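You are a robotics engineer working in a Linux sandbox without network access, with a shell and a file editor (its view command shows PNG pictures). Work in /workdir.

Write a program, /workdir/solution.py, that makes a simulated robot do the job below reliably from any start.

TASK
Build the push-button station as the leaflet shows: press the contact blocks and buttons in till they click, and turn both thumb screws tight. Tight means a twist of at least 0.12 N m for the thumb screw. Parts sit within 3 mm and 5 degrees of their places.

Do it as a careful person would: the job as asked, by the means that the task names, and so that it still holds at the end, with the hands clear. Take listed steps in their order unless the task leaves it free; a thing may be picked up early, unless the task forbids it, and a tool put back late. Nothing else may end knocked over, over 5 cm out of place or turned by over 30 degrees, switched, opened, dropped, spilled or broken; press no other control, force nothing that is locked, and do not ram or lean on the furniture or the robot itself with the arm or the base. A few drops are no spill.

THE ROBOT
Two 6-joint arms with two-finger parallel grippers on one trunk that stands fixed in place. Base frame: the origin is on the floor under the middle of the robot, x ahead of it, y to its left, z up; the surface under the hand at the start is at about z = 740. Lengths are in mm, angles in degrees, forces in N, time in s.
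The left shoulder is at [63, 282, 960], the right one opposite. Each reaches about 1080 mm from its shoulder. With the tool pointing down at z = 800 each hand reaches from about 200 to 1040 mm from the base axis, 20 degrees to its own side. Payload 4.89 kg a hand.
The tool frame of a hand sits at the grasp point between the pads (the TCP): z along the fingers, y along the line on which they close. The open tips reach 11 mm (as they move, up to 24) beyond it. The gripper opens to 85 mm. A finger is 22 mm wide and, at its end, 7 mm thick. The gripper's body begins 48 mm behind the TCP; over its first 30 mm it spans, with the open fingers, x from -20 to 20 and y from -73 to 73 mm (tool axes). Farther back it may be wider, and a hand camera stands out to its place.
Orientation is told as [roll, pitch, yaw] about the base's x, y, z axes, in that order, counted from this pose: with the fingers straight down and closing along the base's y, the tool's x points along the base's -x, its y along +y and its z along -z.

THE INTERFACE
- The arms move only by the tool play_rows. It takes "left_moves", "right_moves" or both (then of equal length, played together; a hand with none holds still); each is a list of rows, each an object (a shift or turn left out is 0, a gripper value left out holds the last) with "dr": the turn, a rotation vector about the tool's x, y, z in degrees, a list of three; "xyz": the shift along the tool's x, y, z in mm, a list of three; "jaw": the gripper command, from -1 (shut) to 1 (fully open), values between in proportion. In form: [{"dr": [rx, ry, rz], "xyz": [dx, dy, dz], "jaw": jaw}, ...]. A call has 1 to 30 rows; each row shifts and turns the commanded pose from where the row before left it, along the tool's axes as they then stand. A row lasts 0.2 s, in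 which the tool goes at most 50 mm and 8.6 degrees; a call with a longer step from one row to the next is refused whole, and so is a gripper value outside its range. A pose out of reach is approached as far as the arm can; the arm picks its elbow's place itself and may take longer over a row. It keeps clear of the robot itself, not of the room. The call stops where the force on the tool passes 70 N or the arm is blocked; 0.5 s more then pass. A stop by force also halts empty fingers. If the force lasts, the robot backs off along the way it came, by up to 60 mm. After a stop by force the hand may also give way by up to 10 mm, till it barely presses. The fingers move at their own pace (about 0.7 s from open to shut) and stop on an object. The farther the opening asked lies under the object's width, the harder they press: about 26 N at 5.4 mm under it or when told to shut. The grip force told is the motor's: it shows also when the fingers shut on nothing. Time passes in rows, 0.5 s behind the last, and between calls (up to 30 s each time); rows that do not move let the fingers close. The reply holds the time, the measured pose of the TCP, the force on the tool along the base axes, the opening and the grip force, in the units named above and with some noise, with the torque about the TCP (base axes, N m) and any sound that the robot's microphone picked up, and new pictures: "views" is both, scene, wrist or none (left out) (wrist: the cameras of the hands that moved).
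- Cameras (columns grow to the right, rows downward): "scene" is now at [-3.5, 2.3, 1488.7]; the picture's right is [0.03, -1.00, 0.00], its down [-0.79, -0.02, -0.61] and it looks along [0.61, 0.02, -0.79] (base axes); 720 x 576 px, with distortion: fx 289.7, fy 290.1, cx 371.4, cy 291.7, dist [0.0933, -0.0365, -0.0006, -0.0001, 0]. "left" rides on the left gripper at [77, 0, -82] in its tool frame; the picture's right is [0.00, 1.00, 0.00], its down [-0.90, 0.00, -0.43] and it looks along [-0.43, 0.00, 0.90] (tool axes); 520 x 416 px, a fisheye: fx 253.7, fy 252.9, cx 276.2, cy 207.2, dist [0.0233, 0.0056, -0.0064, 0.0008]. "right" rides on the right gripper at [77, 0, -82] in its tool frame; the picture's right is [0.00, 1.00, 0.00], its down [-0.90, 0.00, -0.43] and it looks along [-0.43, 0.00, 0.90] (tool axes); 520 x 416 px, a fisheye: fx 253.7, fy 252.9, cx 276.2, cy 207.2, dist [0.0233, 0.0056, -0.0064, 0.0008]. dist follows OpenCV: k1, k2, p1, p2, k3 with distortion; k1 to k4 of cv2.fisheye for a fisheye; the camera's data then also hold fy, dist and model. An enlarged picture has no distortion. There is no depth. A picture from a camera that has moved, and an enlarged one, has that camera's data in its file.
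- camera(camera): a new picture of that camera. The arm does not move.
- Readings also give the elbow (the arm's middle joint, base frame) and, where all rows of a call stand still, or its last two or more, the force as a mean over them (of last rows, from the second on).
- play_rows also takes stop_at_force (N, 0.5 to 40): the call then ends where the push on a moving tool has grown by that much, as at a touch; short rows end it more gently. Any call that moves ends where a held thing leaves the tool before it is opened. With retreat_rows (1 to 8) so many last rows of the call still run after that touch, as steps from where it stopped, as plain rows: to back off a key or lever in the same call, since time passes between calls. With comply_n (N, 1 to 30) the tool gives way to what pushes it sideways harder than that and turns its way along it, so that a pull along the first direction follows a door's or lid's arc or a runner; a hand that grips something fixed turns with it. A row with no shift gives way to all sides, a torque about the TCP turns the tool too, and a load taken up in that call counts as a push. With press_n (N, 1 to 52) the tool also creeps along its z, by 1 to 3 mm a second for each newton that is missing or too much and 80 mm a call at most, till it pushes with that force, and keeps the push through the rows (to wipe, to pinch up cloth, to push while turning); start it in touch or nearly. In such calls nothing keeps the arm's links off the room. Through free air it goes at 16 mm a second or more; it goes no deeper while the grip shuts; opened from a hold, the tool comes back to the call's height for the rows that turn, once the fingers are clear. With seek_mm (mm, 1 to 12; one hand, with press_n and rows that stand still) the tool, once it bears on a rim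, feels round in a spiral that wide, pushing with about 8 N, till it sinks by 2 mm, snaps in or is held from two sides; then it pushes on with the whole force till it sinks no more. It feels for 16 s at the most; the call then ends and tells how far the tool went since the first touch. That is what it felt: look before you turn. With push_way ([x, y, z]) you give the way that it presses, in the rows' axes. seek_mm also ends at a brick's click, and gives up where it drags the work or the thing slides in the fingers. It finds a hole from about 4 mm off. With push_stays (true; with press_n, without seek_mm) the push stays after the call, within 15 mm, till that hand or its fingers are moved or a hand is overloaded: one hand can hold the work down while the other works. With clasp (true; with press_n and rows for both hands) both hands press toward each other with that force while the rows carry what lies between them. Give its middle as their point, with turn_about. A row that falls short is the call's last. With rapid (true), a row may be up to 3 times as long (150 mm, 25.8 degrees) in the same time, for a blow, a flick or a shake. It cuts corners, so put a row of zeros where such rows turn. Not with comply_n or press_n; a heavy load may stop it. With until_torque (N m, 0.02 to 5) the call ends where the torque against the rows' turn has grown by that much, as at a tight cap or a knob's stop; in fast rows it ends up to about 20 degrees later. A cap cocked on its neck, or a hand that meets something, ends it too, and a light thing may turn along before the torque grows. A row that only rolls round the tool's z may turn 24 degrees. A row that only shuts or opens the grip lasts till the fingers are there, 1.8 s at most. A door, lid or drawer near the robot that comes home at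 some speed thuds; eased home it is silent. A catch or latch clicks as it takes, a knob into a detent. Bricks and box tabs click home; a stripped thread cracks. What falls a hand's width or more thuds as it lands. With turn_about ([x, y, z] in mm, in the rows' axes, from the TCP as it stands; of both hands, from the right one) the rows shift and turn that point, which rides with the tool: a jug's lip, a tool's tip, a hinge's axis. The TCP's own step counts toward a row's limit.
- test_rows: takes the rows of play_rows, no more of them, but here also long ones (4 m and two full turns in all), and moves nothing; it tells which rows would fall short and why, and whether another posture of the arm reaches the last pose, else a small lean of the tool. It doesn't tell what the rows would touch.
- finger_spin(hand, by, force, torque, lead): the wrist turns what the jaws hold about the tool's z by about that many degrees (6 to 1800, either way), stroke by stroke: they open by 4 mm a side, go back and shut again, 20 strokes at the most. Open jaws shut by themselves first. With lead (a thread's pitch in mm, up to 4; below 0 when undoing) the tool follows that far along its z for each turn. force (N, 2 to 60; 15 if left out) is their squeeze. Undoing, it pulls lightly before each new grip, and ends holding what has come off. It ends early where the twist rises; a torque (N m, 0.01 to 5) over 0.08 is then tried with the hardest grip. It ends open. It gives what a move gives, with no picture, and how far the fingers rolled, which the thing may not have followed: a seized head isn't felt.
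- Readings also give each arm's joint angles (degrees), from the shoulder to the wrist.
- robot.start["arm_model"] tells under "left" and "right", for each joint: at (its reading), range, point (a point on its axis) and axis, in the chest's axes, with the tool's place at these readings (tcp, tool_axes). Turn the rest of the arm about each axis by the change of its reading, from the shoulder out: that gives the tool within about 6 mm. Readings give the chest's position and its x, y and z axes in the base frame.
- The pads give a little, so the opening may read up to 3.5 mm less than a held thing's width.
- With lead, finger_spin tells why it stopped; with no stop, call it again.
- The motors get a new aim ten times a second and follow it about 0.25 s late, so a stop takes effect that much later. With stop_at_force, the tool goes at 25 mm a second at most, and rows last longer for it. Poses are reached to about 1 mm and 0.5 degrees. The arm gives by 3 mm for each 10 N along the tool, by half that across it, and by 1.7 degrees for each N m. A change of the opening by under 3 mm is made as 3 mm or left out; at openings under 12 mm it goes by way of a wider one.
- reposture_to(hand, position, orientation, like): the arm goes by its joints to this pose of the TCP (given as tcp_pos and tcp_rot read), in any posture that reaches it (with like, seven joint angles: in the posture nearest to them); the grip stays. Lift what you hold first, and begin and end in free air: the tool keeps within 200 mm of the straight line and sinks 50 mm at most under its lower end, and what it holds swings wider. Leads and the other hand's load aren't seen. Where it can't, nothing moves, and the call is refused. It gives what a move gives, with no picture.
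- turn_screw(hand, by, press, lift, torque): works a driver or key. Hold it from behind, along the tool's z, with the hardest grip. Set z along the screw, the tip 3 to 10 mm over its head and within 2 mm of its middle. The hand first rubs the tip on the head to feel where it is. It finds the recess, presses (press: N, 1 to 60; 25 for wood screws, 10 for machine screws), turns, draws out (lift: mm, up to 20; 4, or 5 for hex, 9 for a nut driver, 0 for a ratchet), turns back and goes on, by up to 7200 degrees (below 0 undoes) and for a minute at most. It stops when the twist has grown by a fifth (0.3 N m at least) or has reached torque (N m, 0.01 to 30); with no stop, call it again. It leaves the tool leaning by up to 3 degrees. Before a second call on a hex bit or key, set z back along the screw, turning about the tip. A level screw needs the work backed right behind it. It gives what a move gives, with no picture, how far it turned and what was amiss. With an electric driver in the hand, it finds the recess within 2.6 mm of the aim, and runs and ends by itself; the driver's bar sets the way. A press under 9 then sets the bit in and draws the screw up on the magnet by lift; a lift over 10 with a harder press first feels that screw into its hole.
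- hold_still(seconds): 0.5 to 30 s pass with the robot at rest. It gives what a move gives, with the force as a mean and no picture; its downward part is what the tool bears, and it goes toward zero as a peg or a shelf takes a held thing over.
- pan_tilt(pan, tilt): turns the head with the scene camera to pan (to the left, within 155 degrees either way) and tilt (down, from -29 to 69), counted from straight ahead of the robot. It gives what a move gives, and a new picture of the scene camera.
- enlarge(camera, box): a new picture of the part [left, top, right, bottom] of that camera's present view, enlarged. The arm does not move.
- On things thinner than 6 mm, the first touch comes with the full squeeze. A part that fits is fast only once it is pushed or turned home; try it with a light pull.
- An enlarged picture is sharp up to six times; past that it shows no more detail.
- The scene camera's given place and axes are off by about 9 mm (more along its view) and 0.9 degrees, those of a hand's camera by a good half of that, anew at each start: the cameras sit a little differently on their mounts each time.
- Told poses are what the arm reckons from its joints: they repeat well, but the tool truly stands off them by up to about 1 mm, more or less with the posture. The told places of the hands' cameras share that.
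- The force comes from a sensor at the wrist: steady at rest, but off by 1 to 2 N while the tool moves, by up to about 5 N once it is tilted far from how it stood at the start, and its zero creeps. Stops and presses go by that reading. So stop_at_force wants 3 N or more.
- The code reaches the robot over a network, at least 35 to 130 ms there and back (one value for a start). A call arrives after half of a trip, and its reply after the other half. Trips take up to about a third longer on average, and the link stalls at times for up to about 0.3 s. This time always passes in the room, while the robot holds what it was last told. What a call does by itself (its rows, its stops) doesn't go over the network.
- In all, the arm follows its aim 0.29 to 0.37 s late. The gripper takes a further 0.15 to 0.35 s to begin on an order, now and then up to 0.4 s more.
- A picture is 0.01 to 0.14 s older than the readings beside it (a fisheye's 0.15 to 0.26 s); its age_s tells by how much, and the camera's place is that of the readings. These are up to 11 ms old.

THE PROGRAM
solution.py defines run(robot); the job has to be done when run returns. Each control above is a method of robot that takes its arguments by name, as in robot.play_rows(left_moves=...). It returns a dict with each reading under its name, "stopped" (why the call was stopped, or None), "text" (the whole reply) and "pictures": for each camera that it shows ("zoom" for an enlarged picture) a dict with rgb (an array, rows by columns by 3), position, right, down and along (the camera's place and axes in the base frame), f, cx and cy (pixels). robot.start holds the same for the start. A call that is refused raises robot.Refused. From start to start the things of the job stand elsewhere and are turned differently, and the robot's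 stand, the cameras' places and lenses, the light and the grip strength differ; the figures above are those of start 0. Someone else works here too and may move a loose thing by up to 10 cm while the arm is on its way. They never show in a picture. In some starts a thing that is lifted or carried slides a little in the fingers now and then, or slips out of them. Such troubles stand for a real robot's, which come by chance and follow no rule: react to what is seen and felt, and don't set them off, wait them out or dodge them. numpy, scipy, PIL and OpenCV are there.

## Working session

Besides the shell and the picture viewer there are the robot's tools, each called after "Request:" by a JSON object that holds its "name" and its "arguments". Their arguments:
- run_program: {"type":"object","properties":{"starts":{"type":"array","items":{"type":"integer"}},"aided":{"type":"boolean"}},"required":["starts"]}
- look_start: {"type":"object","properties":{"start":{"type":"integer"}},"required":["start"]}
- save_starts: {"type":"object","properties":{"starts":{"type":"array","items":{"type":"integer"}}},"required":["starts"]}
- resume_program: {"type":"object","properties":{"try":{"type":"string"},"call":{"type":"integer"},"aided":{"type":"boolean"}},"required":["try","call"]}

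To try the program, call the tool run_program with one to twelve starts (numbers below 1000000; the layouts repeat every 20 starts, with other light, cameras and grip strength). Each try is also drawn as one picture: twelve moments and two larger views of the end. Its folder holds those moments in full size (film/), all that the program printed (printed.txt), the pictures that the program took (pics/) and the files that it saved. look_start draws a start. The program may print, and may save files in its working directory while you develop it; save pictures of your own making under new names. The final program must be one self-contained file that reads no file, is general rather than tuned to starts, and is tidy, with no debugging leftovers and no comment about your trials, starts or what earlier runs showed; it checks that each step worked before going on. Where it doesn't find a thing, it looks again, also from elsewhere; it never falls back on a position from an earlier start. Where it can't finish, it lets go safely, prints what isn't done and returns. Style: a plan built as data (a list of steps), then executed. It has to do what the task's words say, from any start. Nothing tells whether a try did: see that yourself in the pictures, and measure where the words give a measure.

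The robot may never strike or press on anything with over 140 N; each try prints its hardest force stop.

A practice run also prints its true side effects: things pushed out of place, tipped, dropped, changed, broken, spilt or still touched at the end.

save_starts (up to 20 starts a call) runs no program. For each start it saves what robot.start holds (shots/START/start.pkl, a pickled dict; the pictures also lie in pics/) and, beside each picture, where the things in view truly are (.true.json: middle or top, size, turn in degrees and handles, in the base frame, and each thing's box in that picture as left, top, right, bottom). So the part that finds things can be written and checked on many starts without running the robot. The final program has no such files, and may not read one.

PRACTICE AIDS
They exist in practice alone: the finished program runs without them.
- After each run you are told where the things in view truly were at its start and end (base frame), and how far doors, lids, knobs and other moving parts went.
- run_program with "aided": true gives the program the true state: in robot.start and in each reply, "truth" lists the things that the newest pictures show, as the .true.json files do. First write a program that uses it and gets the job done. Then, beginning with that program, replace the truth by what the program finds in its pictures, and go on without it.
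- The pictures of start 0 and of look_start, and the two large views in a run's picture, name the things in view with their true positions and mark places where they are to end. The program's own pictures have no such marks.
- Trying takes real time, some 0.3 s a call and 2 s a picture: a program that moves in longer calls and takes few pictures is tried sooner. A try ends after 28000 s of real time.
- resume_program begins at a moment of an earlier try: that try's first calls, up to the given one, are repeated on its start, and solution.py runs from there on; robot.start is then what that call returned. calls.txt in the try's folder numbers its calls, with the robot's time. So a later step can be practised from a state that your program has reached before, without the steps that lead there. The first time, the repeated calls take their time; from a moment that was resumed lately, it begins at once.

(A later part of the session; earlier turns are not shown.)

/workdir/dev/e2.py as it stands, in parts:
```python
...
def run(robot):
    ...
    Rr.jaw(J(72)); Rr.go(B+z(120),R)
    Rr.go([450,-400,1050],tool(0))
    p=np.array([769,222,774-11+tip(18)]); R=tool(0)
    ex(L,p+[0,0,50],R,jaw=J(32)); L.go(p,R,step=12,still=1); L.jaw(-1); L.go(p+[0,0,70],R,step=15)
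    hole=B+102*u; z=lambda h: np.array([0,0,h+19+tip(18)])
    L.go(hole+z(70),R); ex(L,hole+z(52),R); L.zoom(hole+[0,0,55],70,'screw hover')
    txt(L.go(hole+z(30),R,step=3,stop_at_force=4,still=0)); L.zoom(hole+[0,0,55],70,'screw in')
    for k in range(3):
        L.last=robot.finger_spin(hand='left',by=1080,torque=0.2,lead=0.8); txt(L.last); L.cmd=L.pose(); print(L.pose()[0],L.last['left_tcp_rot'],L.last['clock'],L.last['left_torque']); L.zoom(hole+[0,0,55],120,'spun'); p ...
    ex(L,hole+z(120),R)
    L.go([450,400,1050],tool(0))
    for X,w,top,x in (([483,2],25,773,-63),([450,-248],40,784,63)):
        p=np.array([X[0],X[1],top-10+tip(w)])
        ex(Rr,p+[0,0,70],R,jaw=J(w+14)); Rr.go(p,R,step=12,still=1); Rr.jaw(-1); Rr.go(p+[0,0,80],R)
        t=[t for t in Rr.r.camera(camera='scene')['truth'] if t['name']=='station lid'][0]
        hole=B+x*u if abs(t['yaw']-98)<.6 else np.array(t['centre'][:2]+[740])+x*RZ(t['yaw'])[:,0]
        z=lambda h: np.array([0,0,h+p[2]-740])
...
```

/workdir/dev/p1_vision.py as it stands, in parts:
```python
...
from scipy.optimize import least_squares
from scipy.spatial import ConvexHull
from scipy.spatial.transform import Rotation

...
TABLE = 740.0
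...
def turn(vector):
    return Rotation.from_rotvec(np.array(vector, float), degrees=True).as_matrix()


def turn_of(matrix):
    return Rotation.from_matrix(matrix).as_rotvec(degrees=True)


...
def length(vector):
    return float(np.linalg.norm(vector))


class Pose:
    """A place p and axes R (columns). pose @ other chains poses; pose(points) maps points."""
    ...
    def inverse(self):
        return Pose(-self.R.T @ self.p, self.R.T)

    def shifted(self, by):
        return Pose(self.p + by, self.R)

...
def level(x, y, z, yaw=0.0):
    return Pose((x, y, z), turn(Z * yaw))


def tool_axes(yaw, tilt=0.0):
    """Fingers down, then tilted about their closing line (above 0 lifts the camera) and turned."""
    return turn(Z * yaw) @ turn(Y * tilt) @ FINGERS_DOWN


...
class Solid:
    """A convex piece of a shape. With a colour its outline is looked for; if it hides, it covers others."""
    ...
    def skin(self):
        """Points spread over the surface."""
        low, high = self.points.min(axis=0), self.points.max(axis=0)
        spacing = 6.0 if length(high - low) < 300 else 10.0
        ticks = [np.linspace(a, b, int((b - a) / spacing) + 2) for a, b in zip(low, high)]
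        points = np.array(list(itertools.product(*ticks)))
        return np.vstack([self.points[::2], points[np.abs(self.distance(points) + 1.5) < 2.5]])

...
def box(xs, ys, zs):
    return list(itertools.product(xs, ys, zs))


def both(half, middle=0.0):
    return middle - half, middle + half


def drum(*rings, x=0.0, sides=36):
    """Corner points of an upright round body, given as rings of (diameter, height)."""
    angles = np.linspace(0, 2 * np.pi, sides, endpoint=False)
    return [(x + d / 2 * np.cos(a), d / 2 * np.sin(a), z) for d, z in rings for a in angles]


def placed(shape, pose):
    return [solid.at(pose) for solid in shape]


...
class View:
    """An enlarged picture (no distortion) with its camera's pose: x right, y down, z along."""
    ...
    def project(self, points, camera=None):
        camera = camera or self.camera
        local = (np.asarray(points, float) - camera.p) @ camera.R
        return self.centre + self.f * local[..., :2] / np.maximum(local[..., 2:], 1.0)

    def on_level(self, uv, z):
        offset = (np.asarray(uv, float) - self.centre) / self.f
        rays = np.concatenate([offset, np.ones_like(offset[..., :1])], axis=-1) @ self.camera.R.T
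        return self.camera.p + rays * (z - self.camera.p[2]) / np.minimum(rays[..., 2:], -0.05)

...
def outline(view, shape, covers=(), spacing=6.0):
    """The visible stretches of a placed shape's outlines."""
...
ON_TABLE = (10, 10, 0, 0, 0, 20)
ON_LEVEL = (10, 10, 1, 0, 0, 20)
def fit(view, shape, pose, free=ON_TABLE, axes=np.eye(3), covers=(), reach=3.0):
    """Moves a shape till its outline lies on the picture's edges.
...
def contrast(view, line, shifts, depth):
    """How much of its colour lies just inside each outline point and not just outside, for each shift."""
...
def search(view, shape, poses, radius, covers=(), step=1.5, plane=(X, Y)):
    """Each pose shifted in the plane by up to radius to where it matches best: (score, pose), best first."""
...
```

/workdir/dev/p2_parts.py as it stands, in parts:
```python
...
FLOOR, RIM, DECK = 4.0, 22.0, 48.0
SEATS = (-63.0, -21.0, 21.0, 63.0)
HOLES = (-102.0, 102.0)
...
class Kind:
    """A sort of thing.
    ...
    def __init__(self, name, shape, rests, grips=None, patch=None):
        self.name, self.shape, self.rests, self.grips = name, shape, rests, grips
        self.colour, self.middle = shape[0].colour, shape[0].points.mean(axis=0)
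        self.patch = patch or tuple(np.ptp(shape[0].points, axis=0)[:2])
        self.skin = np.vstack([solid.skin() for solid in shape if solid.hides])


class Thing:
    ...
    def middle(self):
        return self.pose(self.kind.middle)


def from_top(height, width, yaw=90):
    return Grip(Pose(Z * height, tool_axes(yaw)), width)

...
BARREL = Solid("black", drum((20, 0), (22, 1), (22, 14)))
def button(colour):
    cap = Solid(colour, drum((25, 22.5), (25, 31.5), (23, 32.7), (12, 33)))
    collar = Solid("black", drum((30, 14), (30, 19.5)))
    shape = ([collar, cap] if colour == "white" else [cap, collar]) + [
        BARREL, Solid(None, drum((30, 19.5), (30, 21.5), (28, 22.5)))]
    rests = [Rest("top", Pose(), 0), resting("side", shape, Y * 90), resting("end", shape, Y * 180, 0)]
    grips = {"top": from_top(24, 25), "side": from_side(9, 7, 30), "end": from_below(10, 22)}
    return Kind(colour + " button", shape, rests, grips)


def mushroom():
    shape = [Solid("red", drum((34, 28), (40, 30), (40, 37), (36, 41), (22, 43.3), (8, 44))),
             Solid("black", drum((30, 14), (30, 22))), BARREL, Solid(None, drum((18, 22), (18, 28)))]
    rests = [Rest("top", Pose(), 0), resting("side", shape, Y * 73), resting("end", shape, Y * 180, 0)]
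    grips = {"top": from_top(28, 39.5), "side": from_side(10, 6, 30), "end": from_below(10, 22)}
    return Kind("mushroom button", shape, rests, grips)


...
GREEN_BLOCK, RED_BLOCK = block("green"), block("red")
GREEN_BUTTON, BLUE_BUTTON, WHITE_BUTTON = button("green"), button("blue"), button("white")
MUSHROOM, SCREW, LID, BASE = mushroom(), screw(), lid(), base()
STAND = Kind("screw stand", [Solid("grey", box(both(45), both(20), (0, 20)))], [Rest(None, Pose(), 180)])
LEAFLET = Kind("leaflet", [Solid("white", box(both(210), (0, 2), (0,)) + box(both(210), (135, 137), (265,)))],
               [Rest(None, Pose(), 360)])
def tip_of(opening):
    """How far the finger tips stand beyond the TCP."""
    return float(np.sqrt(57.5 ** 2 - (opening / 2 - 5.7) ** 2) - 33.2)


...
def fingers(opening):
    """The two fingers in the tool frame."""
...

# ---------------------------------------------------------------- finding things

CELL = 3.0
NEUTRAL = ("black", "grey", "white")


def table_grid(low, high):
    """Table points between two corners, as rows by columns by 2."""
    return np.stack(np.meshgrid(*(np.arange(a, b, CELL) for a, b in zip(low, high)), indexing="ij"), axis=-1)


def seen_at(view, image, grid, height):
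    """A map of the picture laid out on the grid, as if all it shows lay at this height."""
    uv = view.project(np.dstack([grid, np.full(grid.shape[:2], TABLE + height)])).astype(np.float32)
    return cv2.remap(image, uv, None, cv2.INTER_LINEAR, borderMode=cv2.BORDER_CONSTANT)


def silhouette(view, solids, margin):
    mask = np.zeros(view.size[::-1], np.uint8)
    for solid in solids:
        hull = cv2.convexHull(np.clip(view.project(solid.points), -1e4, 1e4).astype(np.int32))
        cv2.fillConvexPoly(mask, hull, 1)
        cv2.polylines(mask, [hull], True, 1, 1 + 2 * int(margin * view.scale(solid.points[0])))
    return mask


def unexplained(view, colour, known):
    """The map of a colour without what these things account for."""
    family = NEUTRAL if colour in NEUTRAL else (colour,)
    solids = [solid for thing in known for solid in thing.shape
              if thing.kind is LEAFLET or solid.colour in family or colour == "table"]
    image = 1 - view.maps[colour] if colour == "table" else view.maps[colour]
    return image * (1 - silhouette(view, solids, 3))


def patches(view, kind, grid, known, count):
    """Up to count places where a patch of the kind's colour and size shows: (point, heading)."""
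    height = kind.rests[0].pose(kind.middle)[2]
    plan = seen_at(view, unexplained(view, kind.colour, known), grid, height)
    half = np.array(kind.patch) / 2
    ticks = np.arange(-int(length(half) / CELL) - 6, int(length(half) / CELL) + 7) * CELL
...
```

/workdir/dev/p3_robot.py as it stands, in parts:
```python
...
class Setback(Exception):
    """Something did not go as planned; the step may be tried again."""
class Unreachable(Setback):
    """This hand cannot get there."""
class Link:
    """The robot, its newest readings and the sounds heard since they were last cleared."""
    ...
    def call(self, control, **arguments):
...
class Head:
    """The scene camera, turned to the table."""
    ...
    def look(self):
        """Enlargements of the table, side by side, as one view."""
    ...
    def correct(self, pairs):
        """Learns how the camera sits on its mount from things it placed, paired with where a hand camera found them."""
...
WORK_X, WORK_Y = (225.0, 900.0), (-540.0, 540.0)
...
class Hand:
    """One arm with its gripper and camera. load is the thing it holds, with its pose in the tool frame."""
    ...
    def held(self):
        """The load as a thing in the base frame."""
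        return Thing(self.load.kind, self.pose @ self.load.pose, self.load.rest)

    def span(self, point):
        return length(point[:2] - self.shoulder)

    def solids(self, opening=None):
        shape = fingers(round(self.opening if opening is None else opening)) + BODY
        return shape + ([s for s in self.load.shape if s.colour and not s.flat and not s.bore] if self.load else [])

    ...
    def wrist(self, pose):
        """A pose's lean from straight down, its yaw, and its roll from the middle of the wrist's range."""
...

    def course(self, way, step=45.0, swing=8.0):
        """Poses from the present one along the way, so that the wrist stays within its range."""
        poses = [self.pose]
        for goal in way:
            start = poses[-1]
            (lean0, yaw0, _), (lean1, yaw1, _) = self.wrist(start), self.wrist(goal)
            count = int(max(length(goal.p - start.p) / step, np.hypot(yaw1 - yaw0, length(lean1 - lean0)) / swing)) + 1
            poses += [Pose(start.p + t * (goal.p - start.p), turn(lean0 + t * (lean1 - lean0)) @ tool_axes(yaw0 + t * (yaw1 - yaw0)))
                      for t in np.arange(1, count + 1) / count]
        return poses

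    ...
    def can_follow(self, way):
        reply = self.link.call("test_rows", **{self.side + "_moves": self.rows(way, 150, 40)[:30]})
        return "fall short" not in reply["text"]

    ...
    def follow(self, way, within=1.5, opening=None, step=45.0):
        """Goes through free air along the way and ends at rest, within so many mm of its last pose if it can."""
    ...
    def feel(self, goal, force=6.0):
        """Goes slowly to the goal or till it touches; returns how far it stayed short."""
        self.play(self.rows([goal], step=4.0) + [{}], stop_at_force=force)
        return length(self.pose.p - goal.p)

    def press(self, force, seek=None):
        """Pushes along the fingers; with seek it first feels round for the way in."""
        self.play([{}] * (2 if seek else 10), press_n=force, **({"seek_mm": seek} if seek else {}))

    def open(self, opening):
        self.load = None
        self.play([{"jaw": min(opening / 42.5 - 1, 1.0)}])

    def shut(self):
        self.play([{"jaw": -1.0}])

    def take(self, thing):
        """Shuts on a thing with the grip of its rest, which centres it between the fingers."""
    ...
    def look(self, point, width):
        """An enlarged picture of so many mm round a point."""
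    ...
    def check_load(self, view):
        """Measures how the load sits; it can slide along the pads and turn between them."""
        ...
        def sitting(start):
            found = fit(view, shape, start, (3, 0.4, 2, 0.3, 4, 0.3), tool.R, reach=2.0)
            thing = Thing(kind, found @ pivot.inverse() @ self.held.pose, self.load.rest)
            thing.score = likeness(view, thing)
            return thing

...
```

View /workdir/pics/m.png

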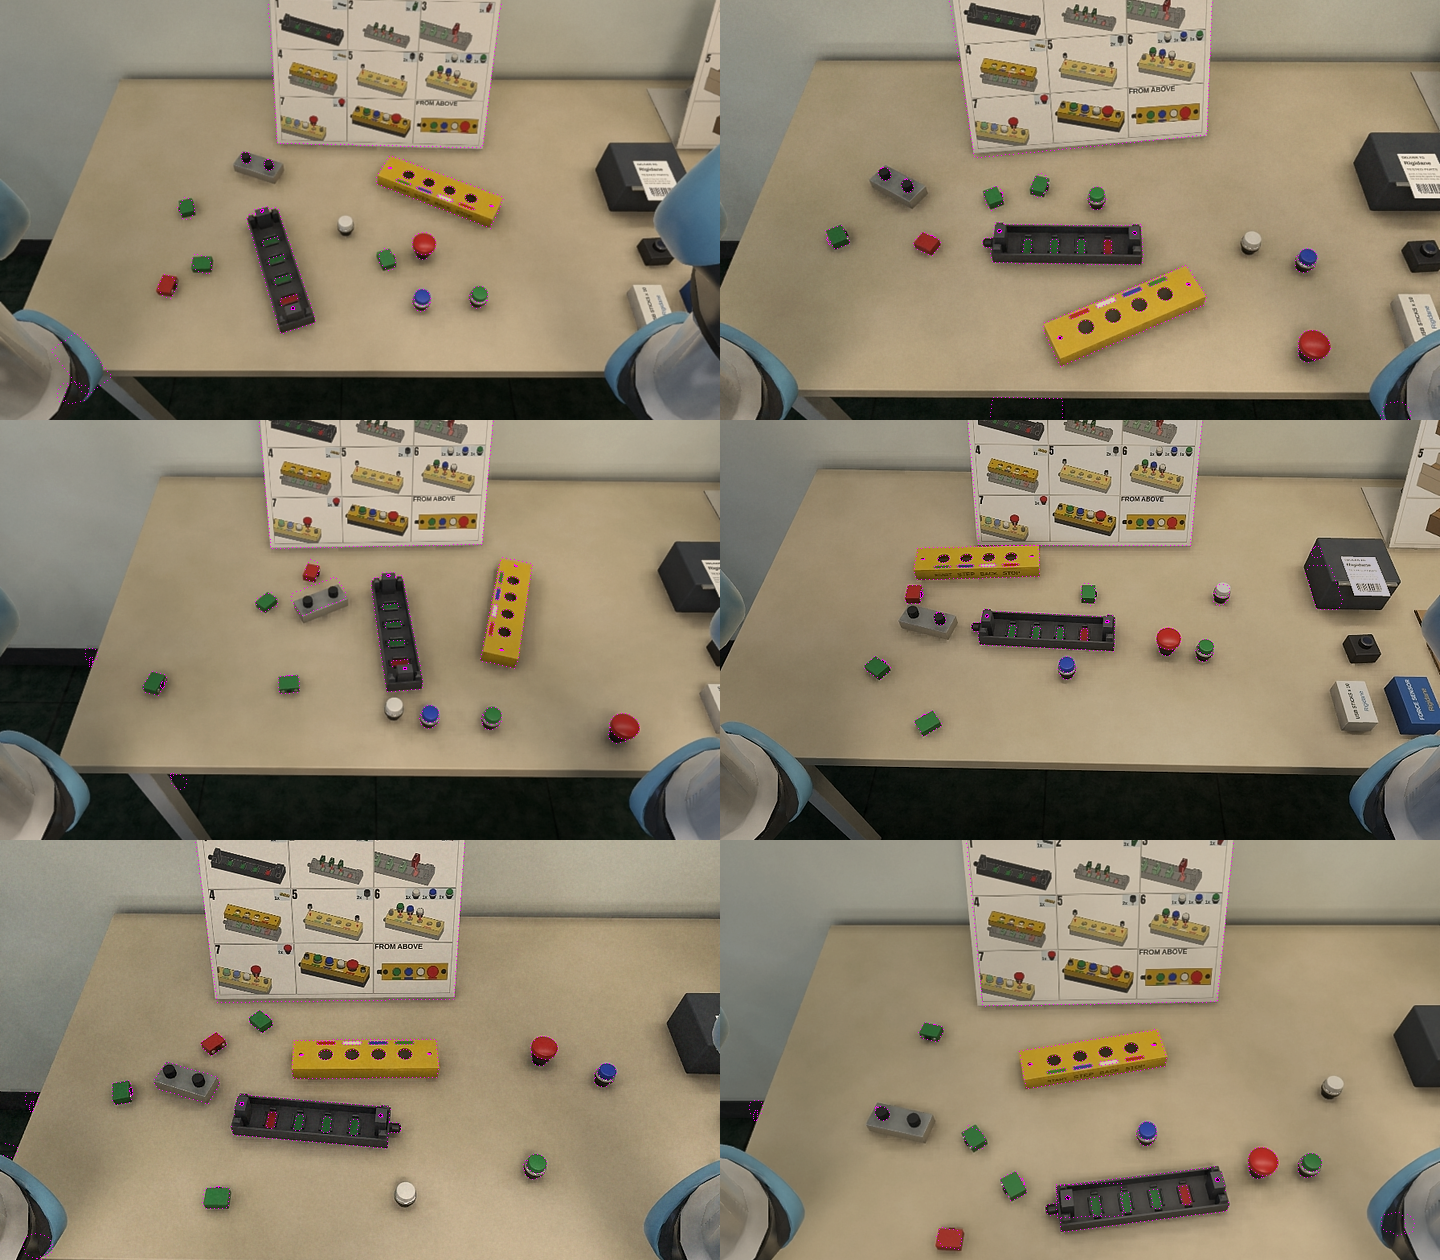

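```bash
cd /workdir/dev && python3 - <<'E'
s=open('p2_parts.py').read()
s=s.replace('''    cap = Solid(colour, drum((25, 22.5), (25, 31.5), (23, 32.7), (12, 33)))
    collar = Solid("black", drum((30, 14), (30, 19.5)))
    shape = ([collar, cap] if colour == "white" else [cap, collar]) + [
        BARREL, Solid(None, drum((30, 19.5), (30, 21.5), (28, 22.5)))]
''','''    shape = [Solid(colour, drum((25, 22.5), (25, 31.5), (23, 32.7), (12, 33))),
             Solid("black", drum((30, 14), (30, 19.5))), BARREL, Solid(None, drum((30, 19.5), (30, 21.5), (28, 22.5)))]
''')
s=s.replace('[Solid("grey", box(both(45)','[Solid("white", box(both(45)')
i=s.index("# ---------------------------------------------------------------- finding things")
s=s[:i]+'''# ---------------------------------------------------------------- finding things

CELL = 3.0
SURE = 0.42
EXPLAINED_BY = {"white": ("white", "grey", "black"), "black": ("grey", "black")}

Area = namedtuple("Area", "cells usable")


def area_between(low, high, edge=None):
    """A grid of table points between two corners; usable are those within the table's edge."""
    cells = np.stack(np.meshgrid(*(np.arange(a, b, CELL) for a, b in zip(low, high)), indexing="ij"), axis=-1)
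    usable = np.ones(cells.shape[:2], bool) if edge is None else (cells @ edge[:, :2].T + edge[:, 2]).max(axis=-1) < 0
    return Area(cells, usable)


def laid_out(view, image, area, height):
    """A map of the picture laid out on the area, as if all it shows lay at this height."""
    uv = view.project(np.dstack([area.cells, np.full(area.usable.shape, TABLE + height)])).astype(np.float32)
    return cv2.remap(image, uv, None, cv2.INTER_LINEAR, borderMode=cv2.BORDER_CONSTANT) * area.usable


def silhouette(view, solids, margin):
    mask = np.zeros(view.size[::-1], np.uint8)
    for solid in solids:
        hull = cv2.convexHull(np.clip(view.project(solid.points), -1e4, 1e4).astype(np.int32))
        cv2.fillConvexPoly(mask, hull, 1)
        cv2.polylines(mask, [hull], True, 1, min(1 + 2 * int(margin * view.scale(solid.points[0])), 99))
    return mask


def patches(view, kind, area, known, count):
    """Up to count places, as (point, heading), that show a patch of the kind's colour and size."""
    explained = [solid for thing in known for solid in thing.shape
                 if thing.kind is LEAFLET or solid.colour in EXPLAINED_BY.get(kind.colour, (kind.colour,))]
    height = kind.rests[0].pose(kind.middle)[2]
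    plan = laid_out(view, view.maps[kind.colour] * (1 - silhouette(view, explained + view.covers, 3)), area, height)
    half = np.array(kind.patch) / 2
    ticks = np.arange(-int(length(half) / CELL) - 6, int(length(half) / CELL) + 7) * CELL
    offsets = np.stack(np.meshgrid(ticks, ticks, indexing="ij"), axis=-1)
    yaws, answers = np.arange(0, 180 if kind.oblong else 1, 6), []
    for yaw in yaws:
        outside = (np.abs(offsets @ turn(Z * yaw)[:2, :2]) - half).max(axis=-1)
        inner, ring = outside < 0, (outside > 6) & (outside < 15)
        kernel = (inner / inner.sum() - ring / ring.sum()).astype(np.float32)
        answers.append(cv2.filter2D(plan, -1, kernel, borderType=cv2.BORDER_CONSTANT))
    best, found = np.max(answers, axis=0), []
    while len(found) < count and best.max() > 0.14:
        cell = np.unravel_index(best.argmax(), best.shape)
        found.append((np.append(area.cells[cell], TABLE + height), yaws[np.argmax([a[cell] for a in answers])]))
        best[np.linalg.norm(area.cells - area.cells[cell], axis=-1) < 1.5 * half[1] + 8] = 0
    return found


def likeness(view, thing, covers=()):
    """From about 0 (nothing there) to 1: how well the picture shows this thing at its pose."""
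    scale = view.scale(thing.middle)
    line = outline(view, thing.shape, covers, spacing=max(scale, 2))
    if len(line.points) < 10:
        return 0.0
    depths = max(scale, 1.5), max(2.5 * scale, 3)
    return float(np.mean([contrast(view, line, [(0, 0, 0)], depth) for depth in depths]))


def refitted(view, thing, covers=(), free=ON_TABLE, reach=3.0):
    free = free[:5] + (free[5] * bool(thing.rest.period),)
    thing = Thing(thing.kind, fit(view, thing.kind.shape, thing.pose, free, covers=covers, reach=reach), thing.rest)
    thing.score = likeness(view, thing, covers)
    return thing


def identify(view, kind, point, yaw, covers):
    """The rest and pose of this kind that best match a patch; its usual rest wins a close call."""
    pixel, matches = view.project(point), []
    benefit = 0.2 / max(view.scale(point), 1)

    def merit(thing):
        return thing.score + benefit * (thing.rest is kind.rests[0])

    for rest in kind.rests:
        if kind.oblong:
            yaws = [yaw + half + off for half in range(0, rest.period, 180) for off in (-3, 0, 3)]
        else:
            yaws = np.arange(0, max(rest.period, 1), 15)
        middle = view.on_level(pixel, TABLE + rest.pose(kind.middle)[2])
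        poses = [level(0, 0, TABLE, angle) @ rest.pose for angle in yaws]
        poses = [pose.shifted(middle - pose(kind.middle)) for pose in poses]
        found = search(view, kind.shape, poses, 9 if kind.oblong else 6, covers)
        matches += [Thing(kind, pose, rest, score) for score, pose in found[:4]]
    best = sorted(matches, key=merit, reverse=True)[:5]
    return max((refitted(view, thing, covers) for thing in best if merit(thing) > 0.7 * merit(best[0])),
               key=merit, default=Thing(kind, Pose(point)))


def find(view, wanted, area, known=(), covers=(), doubts=()):
    """The things that show within the area beside those known. wanted tells how many of each kind.

    doubts are things that were looked for closely in vain; a match there is taken last.
    """
    wanted, found = Counter(wanted), []

    def merit(thing):
        return thing.score - 0.3 * sum(doubt.kind is thing.kind and length(doubt.middle - thing.middle) < 20 for doubt in doubts)

    for kind in list(wanted):
        rivals = [other for other in wanted if (other.colour, other.oblong) == (kind.colour, kind.oblong)]
        if not wanted[kind]:
            continue
        others, options = [*known, *found], []
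        for point, yaw in patches(view, kind, area, others, sum(wanted[rival] for rival in rivals) + 1 + len(doubts)):
            near = [*covers, *(solid for thing in others if thing.near(point, 45) for solid in thing.shape)]
            options.append(max((identify(view, rival, point, yaw, near) for rival in rivals), key=merit))
        for thing in sorted(options, key=merit, reverse=True):
            if thing.score > SURE and wanted[thing.kind] and all(length(thing.middle - other.middle) > 15 for other in found):
                wanted[thing.kind] -= 1
                found.append(thing)
    return found
'''
s=s.replace('''        self.skin = np.vstack''','''        self.oblong = self.patch[0] > 1.5 * self.patch[1]
        self.skin = np.vstack''')
s=s.replace('''        return self.pose(self.kind.middle)
''','''        return self.pose(self.kind.middle)

    def near(self, point, within):
        return np.linalg.norm(self.skin - point, axis=1).min() < within
''')
open('p2_parts.py','w').write(s)
E
cat > p4_bench.py <<'E'


# ---------------------------------------------------------------- the table

CARRY_HEIGHTS = (68.0, 100.0, 160.0)
SPAN = (300.0, 880.0)
HALF_TURN = Pose(R=turn(Z * 180))


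def assembled(fitted):
    """The station as a kind of its own, with these parts in their places."""
    parts = [solid for kind, place in fitted for solid in placed(kind.shape, place)]
    if not any(kind is LID for kind, _ in fitted):
        return Kind("station", BASE.shape + parts, BASE.rests, BASE.grips)
    outside = [solid for solid in parts if solid.points[:, 2].max() > 40]
    return Kind("station", outside + BASE.shape[:2] + [Solid(None, BASE.shape[0].points)], BASE.rests, BASE.grips)


def tool_for(thing, grip):
    """The TCP's pose at which the fingers hold the thing by this grip."""
    return thing.pose @ grip.tips @ Pose(Z * -tip_of(grip.width))


class Bench:
    """The robot and what it knows of the things on the table."""

    def __init__(self, robot, parts):
        self.link = Link(robot)
        self.hands = [Hand(self.link, "left"), Hand(self.link, "right")]
        self.head = Head(self.link)
        self.loose, self.fitted = Counter(parts), []
        self.station, self.things, self.doubts = None, [], []
        self.edge, self.clutter = None, np.empty((0, 3))

    def other(self, hand):
        return self.hands[hand is self.hands[0]]

    def handiest(self, point):
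        """Both hands, the one that gets to the point more easily first."""
        return sorted(self.hands, key=lambda hand: hand.span(point) + 2000 * (hand.span(point) < SPAN[0] - 20))

    def replace(self, thing, by=None):
        self.things = [other for other in self.things if other is not thing] + ([by] if by else [])
        if thing is self.station and by:
            self.station = by

    def add_to_station(self, kind, place):
        self.loose[kind] -= 1
        self.fitted.append((kind, place))
        self.replace(self.station, Thing(assembled(self.fitted), self.station.pose))

    # -- looking

    def survey(self):
        """Takes the hands out of the way and finds everything with the scene camera."""
        for hand in self.hands:
            self.park(hand)
        view = self.head.look()
        corners = tuple(zip(WORK_X, WORK_Y))
        bare = ndimage.binary_opening(laid_out(view, view.maps["table"], area_between(*corners), 0) > 0.5, np.ones((15, 15)))
        if bare.sum() < 100:
            raise Setback("the table is not in sight")
        self.edge = ConvexHull(area_between(*corners).cells[bare]).equations
        area = area_between(*corners, self.edge)

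        known = []
        for thing in self.things:
            covers = [solid for other in self.things if other is not thing and other.near(thing.middle, 45) for solid in other.shape]
            again = refitted(view, thing, covers)
            if again.score > SURE - 0.2 * (thing.kind is LEAFLET) and length(again.middle - thing.middle) < 6:
                known.append(thing)
        if not any(thing.kind is LEAFLET for thing in known):
            poses = [level(760, 0, TABLE, yaw) for yaw in range(-120, -59, 5)]
            known += [refitted(view, Thing(LEAFLET, pose), reach=10)
                      for score, pose in search(view, LEAFLET.shape, poses, 300, step=10)[:1] if score > 0.25]
        station = self.station.kind if self.station else assembled([])
        wanted = Counter({station: 1, LID: self.loose[LID], STAND: 1}) + self.loose
        wanted[LID] = self.loose[LID]
        order = ("yellow", "grey", "green", "red", "blue", "white", "black")
        missing = wanted - Counter(thing.kind for thing in known)
        missing = dict(sorted(missing.items(), key=lambda item: (order.index(item[0].colour), not item[0].oblong)))
        self.things = known + find(view, missing, area, known, doubts=self.doubts)
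        self.station = next((thing for thing in self.things if thing.kind is station), self.station)
        if self.station is None:
            raise Setback("the base is not in sight")
        self.replace(self.station, self.station)

        unknown = (1 - view.maps["table"]) * (1 - silhouette(view, [s for thing in self.things for s in thing.shape], 9))
        inside = Area(area.cells, ndimage.binary_erosion(area.usable, iterations=6))
        cells = area.cells[::2, ::2][ndimage.binary_opening(laid_out(view, unknown, inside, 15) > 0.6, np.ones((4, 4)))[::2, ::2]]
        self.clutter = np.vstack([np.column_stack([cells, np.full(len(cells), TABLE + z)]) for z in (10, 30, 50, 70)])

    def look_down_on(self, hand, thing, rolls=range(-135, 136, 45)):
        """Takes the hand camera above a thing, far enough off to show all of it."""
        size = thing.kind.patch[0]
        middle = hand.wrist(Pose(thing.middle, tool_axes(0)))
        options = []
        for roll in rolls:
            axes = tool_axes(middle[1] - middle[2] + roll)
            for ahead in (60 - 0.15 * size, 0):
                point = np.append(thing.middle[:2], max(thing.middle[2], TABLE + 20) + 50 + 0.3 * size + 30 * bool(hand.load))
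                options.append([Pose(point - ahead * axes[:, 0], axes)])
        self.go(hand, options, None if hand.load else 85, costs=[0, 150] * len(rolls))

    def measure(self, hand, thing, within=30.0):
        """Finds a thing again with the hand's camera, from where the hand stands."""
        size = thing.kind.patch[0]
        view = hand.look(thing.middle, size + 2 * within + 30)
        reach = size / 2 + within + 15
        area = area_between(thing.middle[:2] - reach, thing.middle[:2] + reach, self.edge)
        others = [other for other in self.things if other is not thing and other.near(thing.middle, reach + 30)]
        wanted = {**{kind: 0 for kind in +self.loose}, thing.kind: 1}
        found = find(view, wanted, area, others, hand.held.shape if hand.load else ())
        if not found:
            self.doubts.append(thing)
            self.replace(thing)
            raise Setback(f"the {thing.kind.name} is not where it was seen")
        self.replace(thing, found[0])
        return found[0], view

    def calibrate(self, hand, thing):
        """Learns how the hand's camera sits on its mount by viewing one thing from three sides."""
        sights, corners = [], thing.kind.shape[0].points
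        for rolls in ((0, 30, -30), (115, 90, 140), (-115, -90, -140)):
            self.look_down_on(hand, thing, rolls)
            thing, view = self.measure(hand, thing, 40)
            for reach in (4, 2):
                pose = refitted(view, thing if reach > 2 else Thing(thing.kind, pose), free=(10, 10, 10, 2, 2, 5), reach=reach).pose
            sights.append((hand.pose @ hand.mount, (view.camera.inverse() @ pose)(corners)))

        def misses(x):
            error, true = Pose(x[:3], turn(x[3:6])), (thing.pose @ level(x[6], x[7], 0, x[8]))(corners)
            return np.append([(camera @ error)(seen) - true for camera, seen in sights], x[:6] / (12, 12, 12, 1, 1, 1))

        x = least_squares(misses, np.zeros(9)).x
        if np.sqrt(np.mean(misses(x) ** 2)) > 1.2:
            raise Setback(f"the views of the {thing.kind.name} do not agree")
        hand.mount = hand.mount @ Pose(x[:3], turn(x[3:6]))
        found = Thing(thing.kind, thing.pose @ level(x[6], x[7], 0, x[8]))
        self.replace(thing, found)
        return found

    # -- moving

    def obstacles(self, ignore=None):
        return np.vstack([self.clutter] + [thing.skin for thing in self.things if thing is not ignore])

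    def route(self, hand, goal):
        """A way to the goal: up, across above all things, round the leaflet if need be, and down."""
        start, points = hand.pose, self.obstacles()
        if length((goal.p - start.p)[:2]) < 12 and length(turn_of(start.R.T @ goal.R)) < 8:
            return [goal]
        lowest = max(solid.points[:, 2].max() for solid in hand.solids())
        ways = []
        for height in CARRY_HEIGHTS:
            up, over = (pose.shifted(Z * max(TABLE + height + lowest - pose.p[2], 0)) for pose in (start, goal))
            back = [pose.shifted(X * min(560 - pose.p[0], 0)) for pose in (up, over)]
            for way in ([up, over], [up, *back, over]):
                room = min(hand.room(pose, points, 85) for pose in hand.course(way[1:], 15, 12, up))
                if room > 12:
                    return way + [goal]
                ways.append((room, way + [goal]))
        return max(ways, key=lambda entry: entry[0])[1]

    def go(self, hand, options, opening=None, ignore=None, costs=None, within=1.5):
        """Each option is a list of poses to take in turn. Goes to the first pose of the best; returns its number."""
        points, yaw = self.obstacles(ignore), hand.wrist(hand.pose)[1]
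        ranked = []
        for number, poses in enumerate(options):
            room = min(hand.room(pose, points, opening) for pose in poses)
            roll = max(abs(hand.wrist(pose)[2]) for pose in poses)
            cost = 40 * max(10 - room, 0) + 3 * max(roll - 125, 0) + abs(hand.wrist(poses[0])[1] - yaw) / 3
            if room > -1 and roll < 168:
                ranked.append((cost + (costs[number] if costs else 0), number))
        for _, number in sorted(ranked)[:12]:
            way = self.route(hand, options[number][0])
            if hand.can_follow(way + options[number][1:]):
                hand.follow(way, within, opening)
                return number
        raise Unreachable(f"the {hand.side} hand has no clear way there")

    def park(self, hand):
        if length(hand.pose.p - hand.home.p) > 20:
            hand.follow(self.route(hand, hand.home), within=4)

    def back_off(self, hand, by=35.0):
        """Draws the hand back along its fingers."""
        hand.follow([hand.pose @ Pose(Z * -by)], within=3, step=12)

    def release(self, hand, by=35.0):
        hand.open(hand.opening + 7)
        self.back_off(hand, by)

    # -- handling

    def pick(self, hand, thing):
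        self.look_down_on(hand, thing)
        thing, _ = self.measure(hand, thing)
        grip = thing.kind.grips[thing.rest.grip]
        yaws = (0,) if thing.rest.period else range(0, 180, 15)
        holds = [(Thing(thing.kind, Pose(thing.pose.p, turn(Z * yaw) @ thing.pose.R), thing.rest), flip)
                 for yaw in yaws for flip in (Pose(), HALF_TURN)]
        rise = Z * (max(thing.skin[:, 2].max() + 15, TABLE + 52) - (thing.pose @ grip.tips).p[2])
        goals = [tool_for(hold, grip) @ flip for hold, flip in holds]
        hold, flip = holds[self.go(hand, [[goal.shifted(rise), goal] for goal in goals], grip.width + 12, thing)]

        view = hand.look(thing.middle, thing.kind.patch[0] + 60)
        covers = [solid for other in self.things if other.kind is STAND for solid in other.shape]
        hold = refitted(view, hold, covers)
        if hold.score < SURE:
            self.replace(thing)
            raise Setback(f"the {thing.kind.name} has been moved")
        goal = tool_for(hold, grip) @ flip
        hand.follow([goal.shifted(rise)], within=0.8)
        self.replace(thing)
        if hand.feel(goal) > 2:
            raise Setback(f"the fingers met something beside the {thing.kind.name}")
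        hand.take(hold)
        hand.follow([hand.pose.shifted(Z * 30)], within=3, step=10)

    def look_at_load(self, hand):
        hand.check_load(hand.look(hand.held.middle, hand.load.kind.patch[0] + 45))

    def hand_over(self, giver):
        """Stands a lying part up by passing it to the other hand, which takes it by its top."""
        taker, kind = self.other(giver), giver.load.kind
        inward, up = np.array([[0, -giver.sign, -1], [0, -giver.sign, 1]]) / np.sqrt(2)
        axes = np.column_stack([inward, np.cross(up, inward), up])
        points = self.obstacles()
        spots = [np.array([x, y, TABLE + z]) for x in range(360, 601, 40) for y in range(-200, 201, 40) for z in (75, 130)]
        costs = [8 * (spot[2] - TABLE) + length(spot[:2] - giver.pose.p[:2]) / 4
                 + 8 * max(70 - np.linalg.norm(points[:, :2] - spot[:2], axis=1).min(), 0)
                 + 6 * max(150 - np.linalg.norm(self.station.skin[:, :2] - spot[:2], axis=1).min(), 0)
                 + 6 * max((self.edge[:, :2] @ spot[:2] + self.edge[:, 2]).max() + 150, 0) for spot in spots]
        best = np.argsort(costs)[:30]
        self.go(giver, [[Pose(spots[k], axes) @ Pose(-kind.middle) @ giver.load.pose.inverse()] for k in best],
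                costs=[costs[k] for k in best])
        self.look_at_load(giver)

        part = Thing(kind, giver.held.pose, next(rest for rest in kind.rests if rest.grip == "top"))
        grip = kind.grips["top"]
        goals = [tool_for(part, grip) @ flip for flip in (Pose(), HALF_TURN)]
        number = self.go(taker, [[goal @ Pose(Z * -70), goal] for goal in goals], grip.width + 13)
        taker.follow([goals[number] @ Pose(Z * -25)], within=0.8, step=15)
        if taker.feel(goals[number]) > 2:
            raise Setback(f"the {taker.side} hand did not get round the {kind.name}")
        taker.take(part)
        self.release(giver, 55)
        self.park(giver)
        return taker

    def fetch(self, kind):
        """Gets a part of this kind into a hand, upright; returns that hand."""
        hand = next((hand for hand in self.hands if hand.load), None) or self.pick_any(kind)
        return hand if hand.load.rest.grip == "top" else self.hand_over(hand)

    def pick_any(self, kind):
        things = [thing for thing in self.things if thing.kind is kind]
        trouble = Setback(f"the {kind.name} is not in sight")
        for thing in sorted(things, key=lambda thing: length(thing.middle - self.station.middle)):
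            for hand in self.handiest(thing.middle):
                self.park(self.other(hand))
                try:
                    self.pick(hand, min((t for t in self.things if t.kind is kind), key=lambda t: length(t.middle - thing.middle)))
                    return hand
                except Unreachable as reason:
                    trouble = reason
        raise trouble

    def free_places(self, thing, suits):
        """Poses on the bare table to which a thing could be moved, the best first."""
        points, places = self.obstacles(thing), []
        tree, rim_points = cKDTree(points[points[:, 2] < TABLE + 60, :2]), (thing.skin - thing.pose.p)[::5]
        for x, y in itertools.product(range(300, 761, 20), range(-400, 401, 20)):
            for yaw in (0, 12, -12, 25, -25, 45, -45, 68, -68, 90) if thing.kind.oblong else (0,):
                pose = Pose((x, y, thing.pose.p[2]), turn(Z * yaw) @ thing.pose.R)
                if suits(pose):
                    foot = (rim_points @ turn(Z * yaw).T)[:, :2] + (x, y)
                    room = min(tree.query(foot, distance_upper_bound=40)[0].min(), 40,
                               -(foot @ self.edge[:, :2].T + self.edge[:, 2]).max() - 25)
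                    if room > 14:
                        places.append((length(pose.p - thing.pose.p) + 3 * abs(yaw) - 12 * room, pose))
        return [pose for _, pose in sorted(places, key=lambda entry: entry[0])[:12]]

    def set_down(self, hand, places=None):
        """Puts the load on the table, in one of these poses or on the nearest free spot."""
        load = hand.load
        if places is None:
            lying = Thing(load.kind, level(*hand.held.middle[:2], TABLE, hand.pose.yaw) @ load.rest.pose)
            lying.pose = lying.pose.shifted(Z * (TABLE - lying.skin[:, 2].min()))
            places = self.free_places(lying, lambda pose: SPAN[0] < hand.span(pose.p) < SPAN[1])
        options = [[(place @ load.pose.inverse()).shifted(Z * z) for z in (55, 0)] for place in places]
        number = self.go(hand, options, None)
        hand.feel(options[number][1].shifted(Z * -3), 5)
        thing = hand.held
        self.release(hand, 60)
        return thing
E
cat > p5_job.py <<'E'


# ---------------------------------------------------------------- the steps

TIGHT, THREAD = 0.22, 0.8
ATTEMPTS = 8

Step = namedtuple("Step", "title action kind place joint", defaults=(None, None, None))
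# mouth: how far above its place a part meets the rim; slack: where it comes to rest before it is secured;
# hover: from where its place is viewed; yaws: the ways round that it fits.
Joint = namedtuple("Joint", "mouth slack hover yaws secure")


def get_ready(bench, step, again):
    """Finds the parts and learns how the three cameras sit."""
    bench.things = []
    bench.survey()
    targets = [bench.station] + [thing for thing in bench.things if thing.kind is LID]
    if len(targets) < 2:
        raise Setback("the lid is not in sight")
    targets = min((targets, targets[::-1]), key=lambda pair: max(hand.span(t.middle) for hand, t in zip(bench.hands, pair)))
    pairs = []
    for hand, target in zip(bench.hands, targets):
        bench.park(bench.other(hand))
        pairs.append((target, bench.calibrate(hand, target)))
    bench.head.correct([(seen, found) for seen, found in pairs if length(seen.middle - found.middle) < 45] or pairs)
    bench.things = [found for _, found in pairs]


def place_base(bench, step, again):
    """Moves the base only if a hand could not work all over it."""
    def workable(pose):
        holes = pose([(x, 0, DECK) for x in HOLES])
        return (all(SPAN[0] < hand.span(hole) < SPAN[1] for hand in bench.hands for hole in holes)
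                and not any(thing.kind is LEAFLET and thing.near(hole + Z * 100, 100) for thing in bench.things for hole in holes))

    for hand in bench.hands:
        if hand.load:
            bench.set_down(hand)
    bench.survey()
    if not workable(bench.station.pose):
        places = bench.free_places(bench.station, workable)
        if not places:
            raise Setback("there is no free spot for the base")
        hand = bench.pick_any(bench.station.kind)
        bench.replace(bench.station, bench.set_down(hand, places))
        bench.survey()
        if not workable(bench.station.pose):
            raise Setback("the base is not yet within reach")


def sight_station(bench, hand, view):
    """The station's exact pose in this view."""
    covers, station = hand.held.shape if hand.load else (), bench.station
    poses = [station.pose @ Pose(R=turn(Z * yaw)) for yaw in (-2, 0, 2)]
    starts = search(view, station.kind.shape, poses, 9, covers)
    found = refitted(view, Thing(station.kind, starts[0][1] if starts else station.pose), covers, ON_LEVEL, 2.0)
    if found.score < 0.3:
        raise Setback("the station is not where it was seen")
    bench.replace(station, Thing(station.kind, level(*found.pose.p[:2], TABLE, found.pose.yaw)))
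    return found.pose


def hover(bench, hand, step, sitting):
    """Takes the hand above a part's place and looks; sitting is the part's pose in the hand. Returns the place."""
    places = [step.place @ Pose(R=turn(Z * yaw)) for yaw in step.joint.yaws]
    goals = [bench.station.pose @ place @ sitting.inverse() for place in places]
    aside = Y * 68 * (step.kind is LID and hand.load is not None)
    options = [[(goal @ Pose(aside)).shifted(Z * step.joint.hover), goal.shifted(Z * step.joint.mouth)] for goal in goals]
    place = places[bench.go(hand, options, None, bench.station)]
    return place, look_at_place(bench, hand, step)


def look_at_place(bench, hand, step):
    middle = (bench.station.pose @ step.place)(step.kind.middle)
    if hand.load:
        middle = (middle + hand.held.middle) / 2
    return hand.look(middle, 100 + step.kind.patch[0] * 1.3)


def insert(bench, hand, step):
    """Lines the held part up with its place and lowers it in as far as it goes freely."""
    joint = step.joint
    place, view = hover(bench, hand, step, hand.load.pose)
    hand.check_load(view)
    goal = sight_station(bench, hand, view) @ place @ hand.load.pose.inverse()
    if length(hand.wrist(goal)[0]) > 25:
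        bench.set_down(hand)
        raise Setback(f"the {step.kind.name} sits too askew in the fingers")
    hand.follow([goal.shifted(Z * (joint.mouth + 20))], within=1.5, step=20)
    hand.follow([goal.shifted(Z * (joint.mouth + 3))], within=0.4, step=10)
    hand.feel(goal.shifted(Z * -2), 5)

    def on_rim():
        return hand.pose.p[2] - goal.p[2] > joint.slack + max(1.6, (joint.mouth - joint.slack) / 4)

    if on_rim():
        hand.press(7, seek=3)
    if on_rim():
        raise Setback(f"the {step.kind.name} did not go in")


def misfit(bench, hand, step):
    """Looks how a part sits: (mm aside, mm too high, degrees askew), or None if it is not about there."""
    if hand.load:
        view = look_at_place(bench, hand, step)
        hand.check_load(view)
        home, part = sight_station(bench, hand, view) @ step.place, hand.held
    else:
        _, view = hover(bench, hand, step, tool_for(Thing(step.kind, Pose()), step.kind.grips["top"]).inverse())
        home = sight_station(bench, hand, view) @ step.place if step.kind is not LID else bench.station.pose @ step.place
        rest = next(rest for rest in step.kind.rests if rest.grip == "top")
        covers = [solid for solid in bench.station.shape if step.kind is not LID]
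        parts = [refitted(view, Thing(step.kind, home.shifted(Z * z), rest), covers, (1, 1, 3, 2, 2, 2), 2.0)
                 for z in (0, step.joint.slack + 3)]
        part = max(parts, key=lambda thing: thing.score)
        if part.score < 0.3:
            return None
    offset = home.inverse() @ part.pose
    return length(offset.p[:2]), offset.p[2], np.degrees(np.arccos(min(offset.R[2, 2], 1)))


def sits(measured, height):
    return measured is not None and measured[0] < 2.0 and measured[1] < height and measured[2] < 4


def snap_in(bench, hand, step):
    """Presses a part home: in the grip, and if no click comes, with the shut finger tips on its top."""
    def clicked():
        return any(sound in bench.link.sounds for sound in ("snap", "click"))

    if hand.load:
        for seek in (None, 3):
            if not clicked():
                hand.press(19, seek)
        if not clicked() and not sits(misfit(bench, hand, step), step.joint.slack + 1.6):
            raise Setback(f"the {step.kind.name} is stuck on the rim")
        bench.release(hand)
    if not clicked():
        if not sits(misfit(bench, hand, step), step.joint.slack + 2):
            raise Setback(f"the {step.kind.name} does not stand in its place")
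        top = (bench.station.pose @ step.place)(Z * step.kind.skin[:, 2].max())
        goal = Pose(top + Z * tip_of(0), tool_axes(hand.pose.yaw))
        hand.shut()
        hand.follow([goal.shifted(Z * 8)], within=0.6, step=15)
        hand.feel(goal.shifted(Z * -3), 5)
        hand.press(36)
        bench.back_off(hand)
        hand.open(step.kind.grips["top"].width + 10)


def lay_on(bench, hand, step):
    if hand.load:
        hand.press(8)
        bench.release(hand)


def tighten(bench, hand, step):
    """Turns a thumb screw down with the fingers till the twist is there."""
    if hand.load:
        bench.release(hand)
    if not sits(misfit(bench, hand, step), step.joint.slack + 3):
        raise Setback("the thumb screw is not in its hole")
    width = step.kind.grips["top"].width
    point = (bench.station.pose @ step.place)(Z * (22 + tip_of(width)))
    hand.follow([Pose(point + Z * 20, tool_axes(hand.pose.yaw))], within=0.6, opening=width + 10)
    if hand.feel(Pose(point, tool_axes(hand.pose.yaw))) > 2:
        raise Setback("the fingers did not get round the thumb screw")
    for _ in range(6):
        hand.follow([Pose(point, tool_axes(hand.pose.yaw))], within=0.6)
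        stopped = bench.link.call("finger_spin", hand=hand.side, by=1080, torque=TIGHT, lead=THREAD)["stopped"]
        if stopped:
            break
    bench.back_off(hand)
    if "torque asked" not in (stopped or ""):
        raise Setback(f"the thumb screw did not come tight: {stopped or 'it keeps turning'}")


def fit_part(bench, step, again):
    """Fetches a part, puts it into its place, secures it and checks how it sits."""
    hand, there = next((hand for hand in bench.hands if hand.load), None), False
    bench.link.sounds = ""
    if hand is None:
        bench.survey()
        if again:
            hand = bench.handiest((bench.station.pose @ step.place).p)[0]
            hand.open(step.kind.grips["top"].width + 10)
            there = sits(misfit(bench, hand, step), step.joint.slack + 2)
    elif hand.load.rest.grip == "top":
        bench.look_down_on(hand, bench.station)
        bench.measure(hand, bench.station, 110)
    if not there:
        hand = bench.fetch(step.kind)
        insert(bench, hand, step)
    step.joint.secure(bench, hand, step)
    if not sits(misfit(bench, hand, step), 2.0):
        raise Setback(f"the {step.kind.name} does not sit right")
    bench.add_to_station(step.kind, step.place)


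def clear_away(bench, step, again):
    for hand in bench.hands:
        if hand.load:
            bench.set_down(hand)
        bench.park(hand)


def recover(bench):
    """Frees the hands from whatever they touch, the empty one first."""
    for hand in sorted(bench.hands, key=lambda hand: hand.load is not None):
        if hand.load and not hand.holds(hand.load.kind.grips[hand.load.rest.grip].width):
            hand.load = None
        if hand.pose.p[2] < TABLE + 160:
            bench.back_off(hand, 45)


SEAT = Joint(mouth=4.3, slack=1.2, hover=45, yaws=(0, 180), secure=snap_in)
POSTS = Joint(mouth=22, slack=0, hover=55, yaws=(0,), secure=lay_on)
BOSS = Joint(mouth=16, slack=4.8, hover=42, yaws=range(0, 360, 45), secure=tighten)
BORE = Joint(mouth=14, slack=1.2, hover=46, yaws=(90, 270, 70, 110, 250, 290), secure=snap_in)

PLAN = [
    Step("finding the parts", get_ready),
    Step("setting the base within reach", place_base),
    Step("first green contact block", fit_part, GREEN_BLOCK, Pose((SEATS[0], 0, FLOOR)), SEAT),
    Step("second green contact block", fit_part, GREEN_BLOCK, Pose((SEATS[1], 0, FLOOR)), SEAT),
    Step("third green contact block", fit_part, GREEN_BLOCK, Pose((SEATS[2], 0, FLOOR)), SEAT),
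    Step("red contact block", fit_part, RED_BLOCK, Pose((SEATS[3], 0, FLOOR)), SEAT),
    Step("lid", fit_part, LID, Pose((0, 0, RIM)), POSTS),
    Step("first thumb screw", fit_part, SCREW, Pose((HOLES[0], 0, DECK - 16)), BOSS),
    Step("second thumb screw", fit_part, SCREW, Pose((HOLES[1], 0, DECK - 16)), BOSS),
    Step("green button", fit_part, GREEN_BUTTON, Pose((SEATS[0], 0, DECK - 14)), BORE),
    Step("blue button", fit_part, BLUE_BUTTON, Pose((SEATS[1], 0, DECK - 14)), BORE),
    Step("white button", fit_part, WHITE_BUTTON, Pose((SEATS[2], 0, DECK - 14)), BORE),
    Step("mushroom button", fit_part, MUSHROOM, Pose((SEATS[3], 0, DECK - 14)), BORE),
    Step("taking the hands away", clear_away),
]


def carry_out(bench, step):
    """Tries a step till it has worked; tells whether it has."""
    for attempt in range(ATTEMPTS):
        try:
            if attempt:
                recover(bench)
            step.action(bench, step, attempt > 0)
            return True
        except Setback as setback:
            print(f"{step.title}: {setback}")
    return False


def run(robot):
    bench = Bench(robot, [step.kind for step in PLAN if step.kind])
    for number, step in enumerate(PLAN):
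        if not carry_out(bench, step):
            carry_out(bench, PLAN[-1])
            print("Not done:", ", ".join(step.title for step in PLAN[number:-1]) or step.title)
            return
    print("The station is built.")
E
python3 - <<'E'
s=open('p1_vision.py').read()
s=s.replace("import ConvexHull\n","import ConvexHull, cKDTree\n")
open('p1_vision.py','w').write(s)
s=open('p3_robot.py').read()
s=s.replace('''    def course(self, way, step=45.0, swing=8.0):''','''    def course(self, way, step, swing, first=None):''').replace("poses = [self.pose]\n","poses = [first or self.pose]\n")
open('p3_robot.py','w').write(s)
s=open('p4_bench.py').read()
s=s.replace('''        wanted = Counter({station: 1, LID: self.loose[LID], STAND: 1}) + self.loose
        wanted[LID] = self.loose[LID]
''','''        wanted = Counter([station, STAND]) + self.loose
''')
open('p4_bench.py','w').write(s)
E
cat > hook.py <<'E'


# ================= dev only =================
import pickle as _pk, time as _tm, traceback as _tb, sys as _sys
_log=open('dbg.txt','w'); _B={}; _views=[]
def _d(*a):
    b=_B.get('link'); _log.write(f"{b.readings['clock'] if b else 0:6.1f} "+' '.join(map(str,a))+'\n'); _log.flush()
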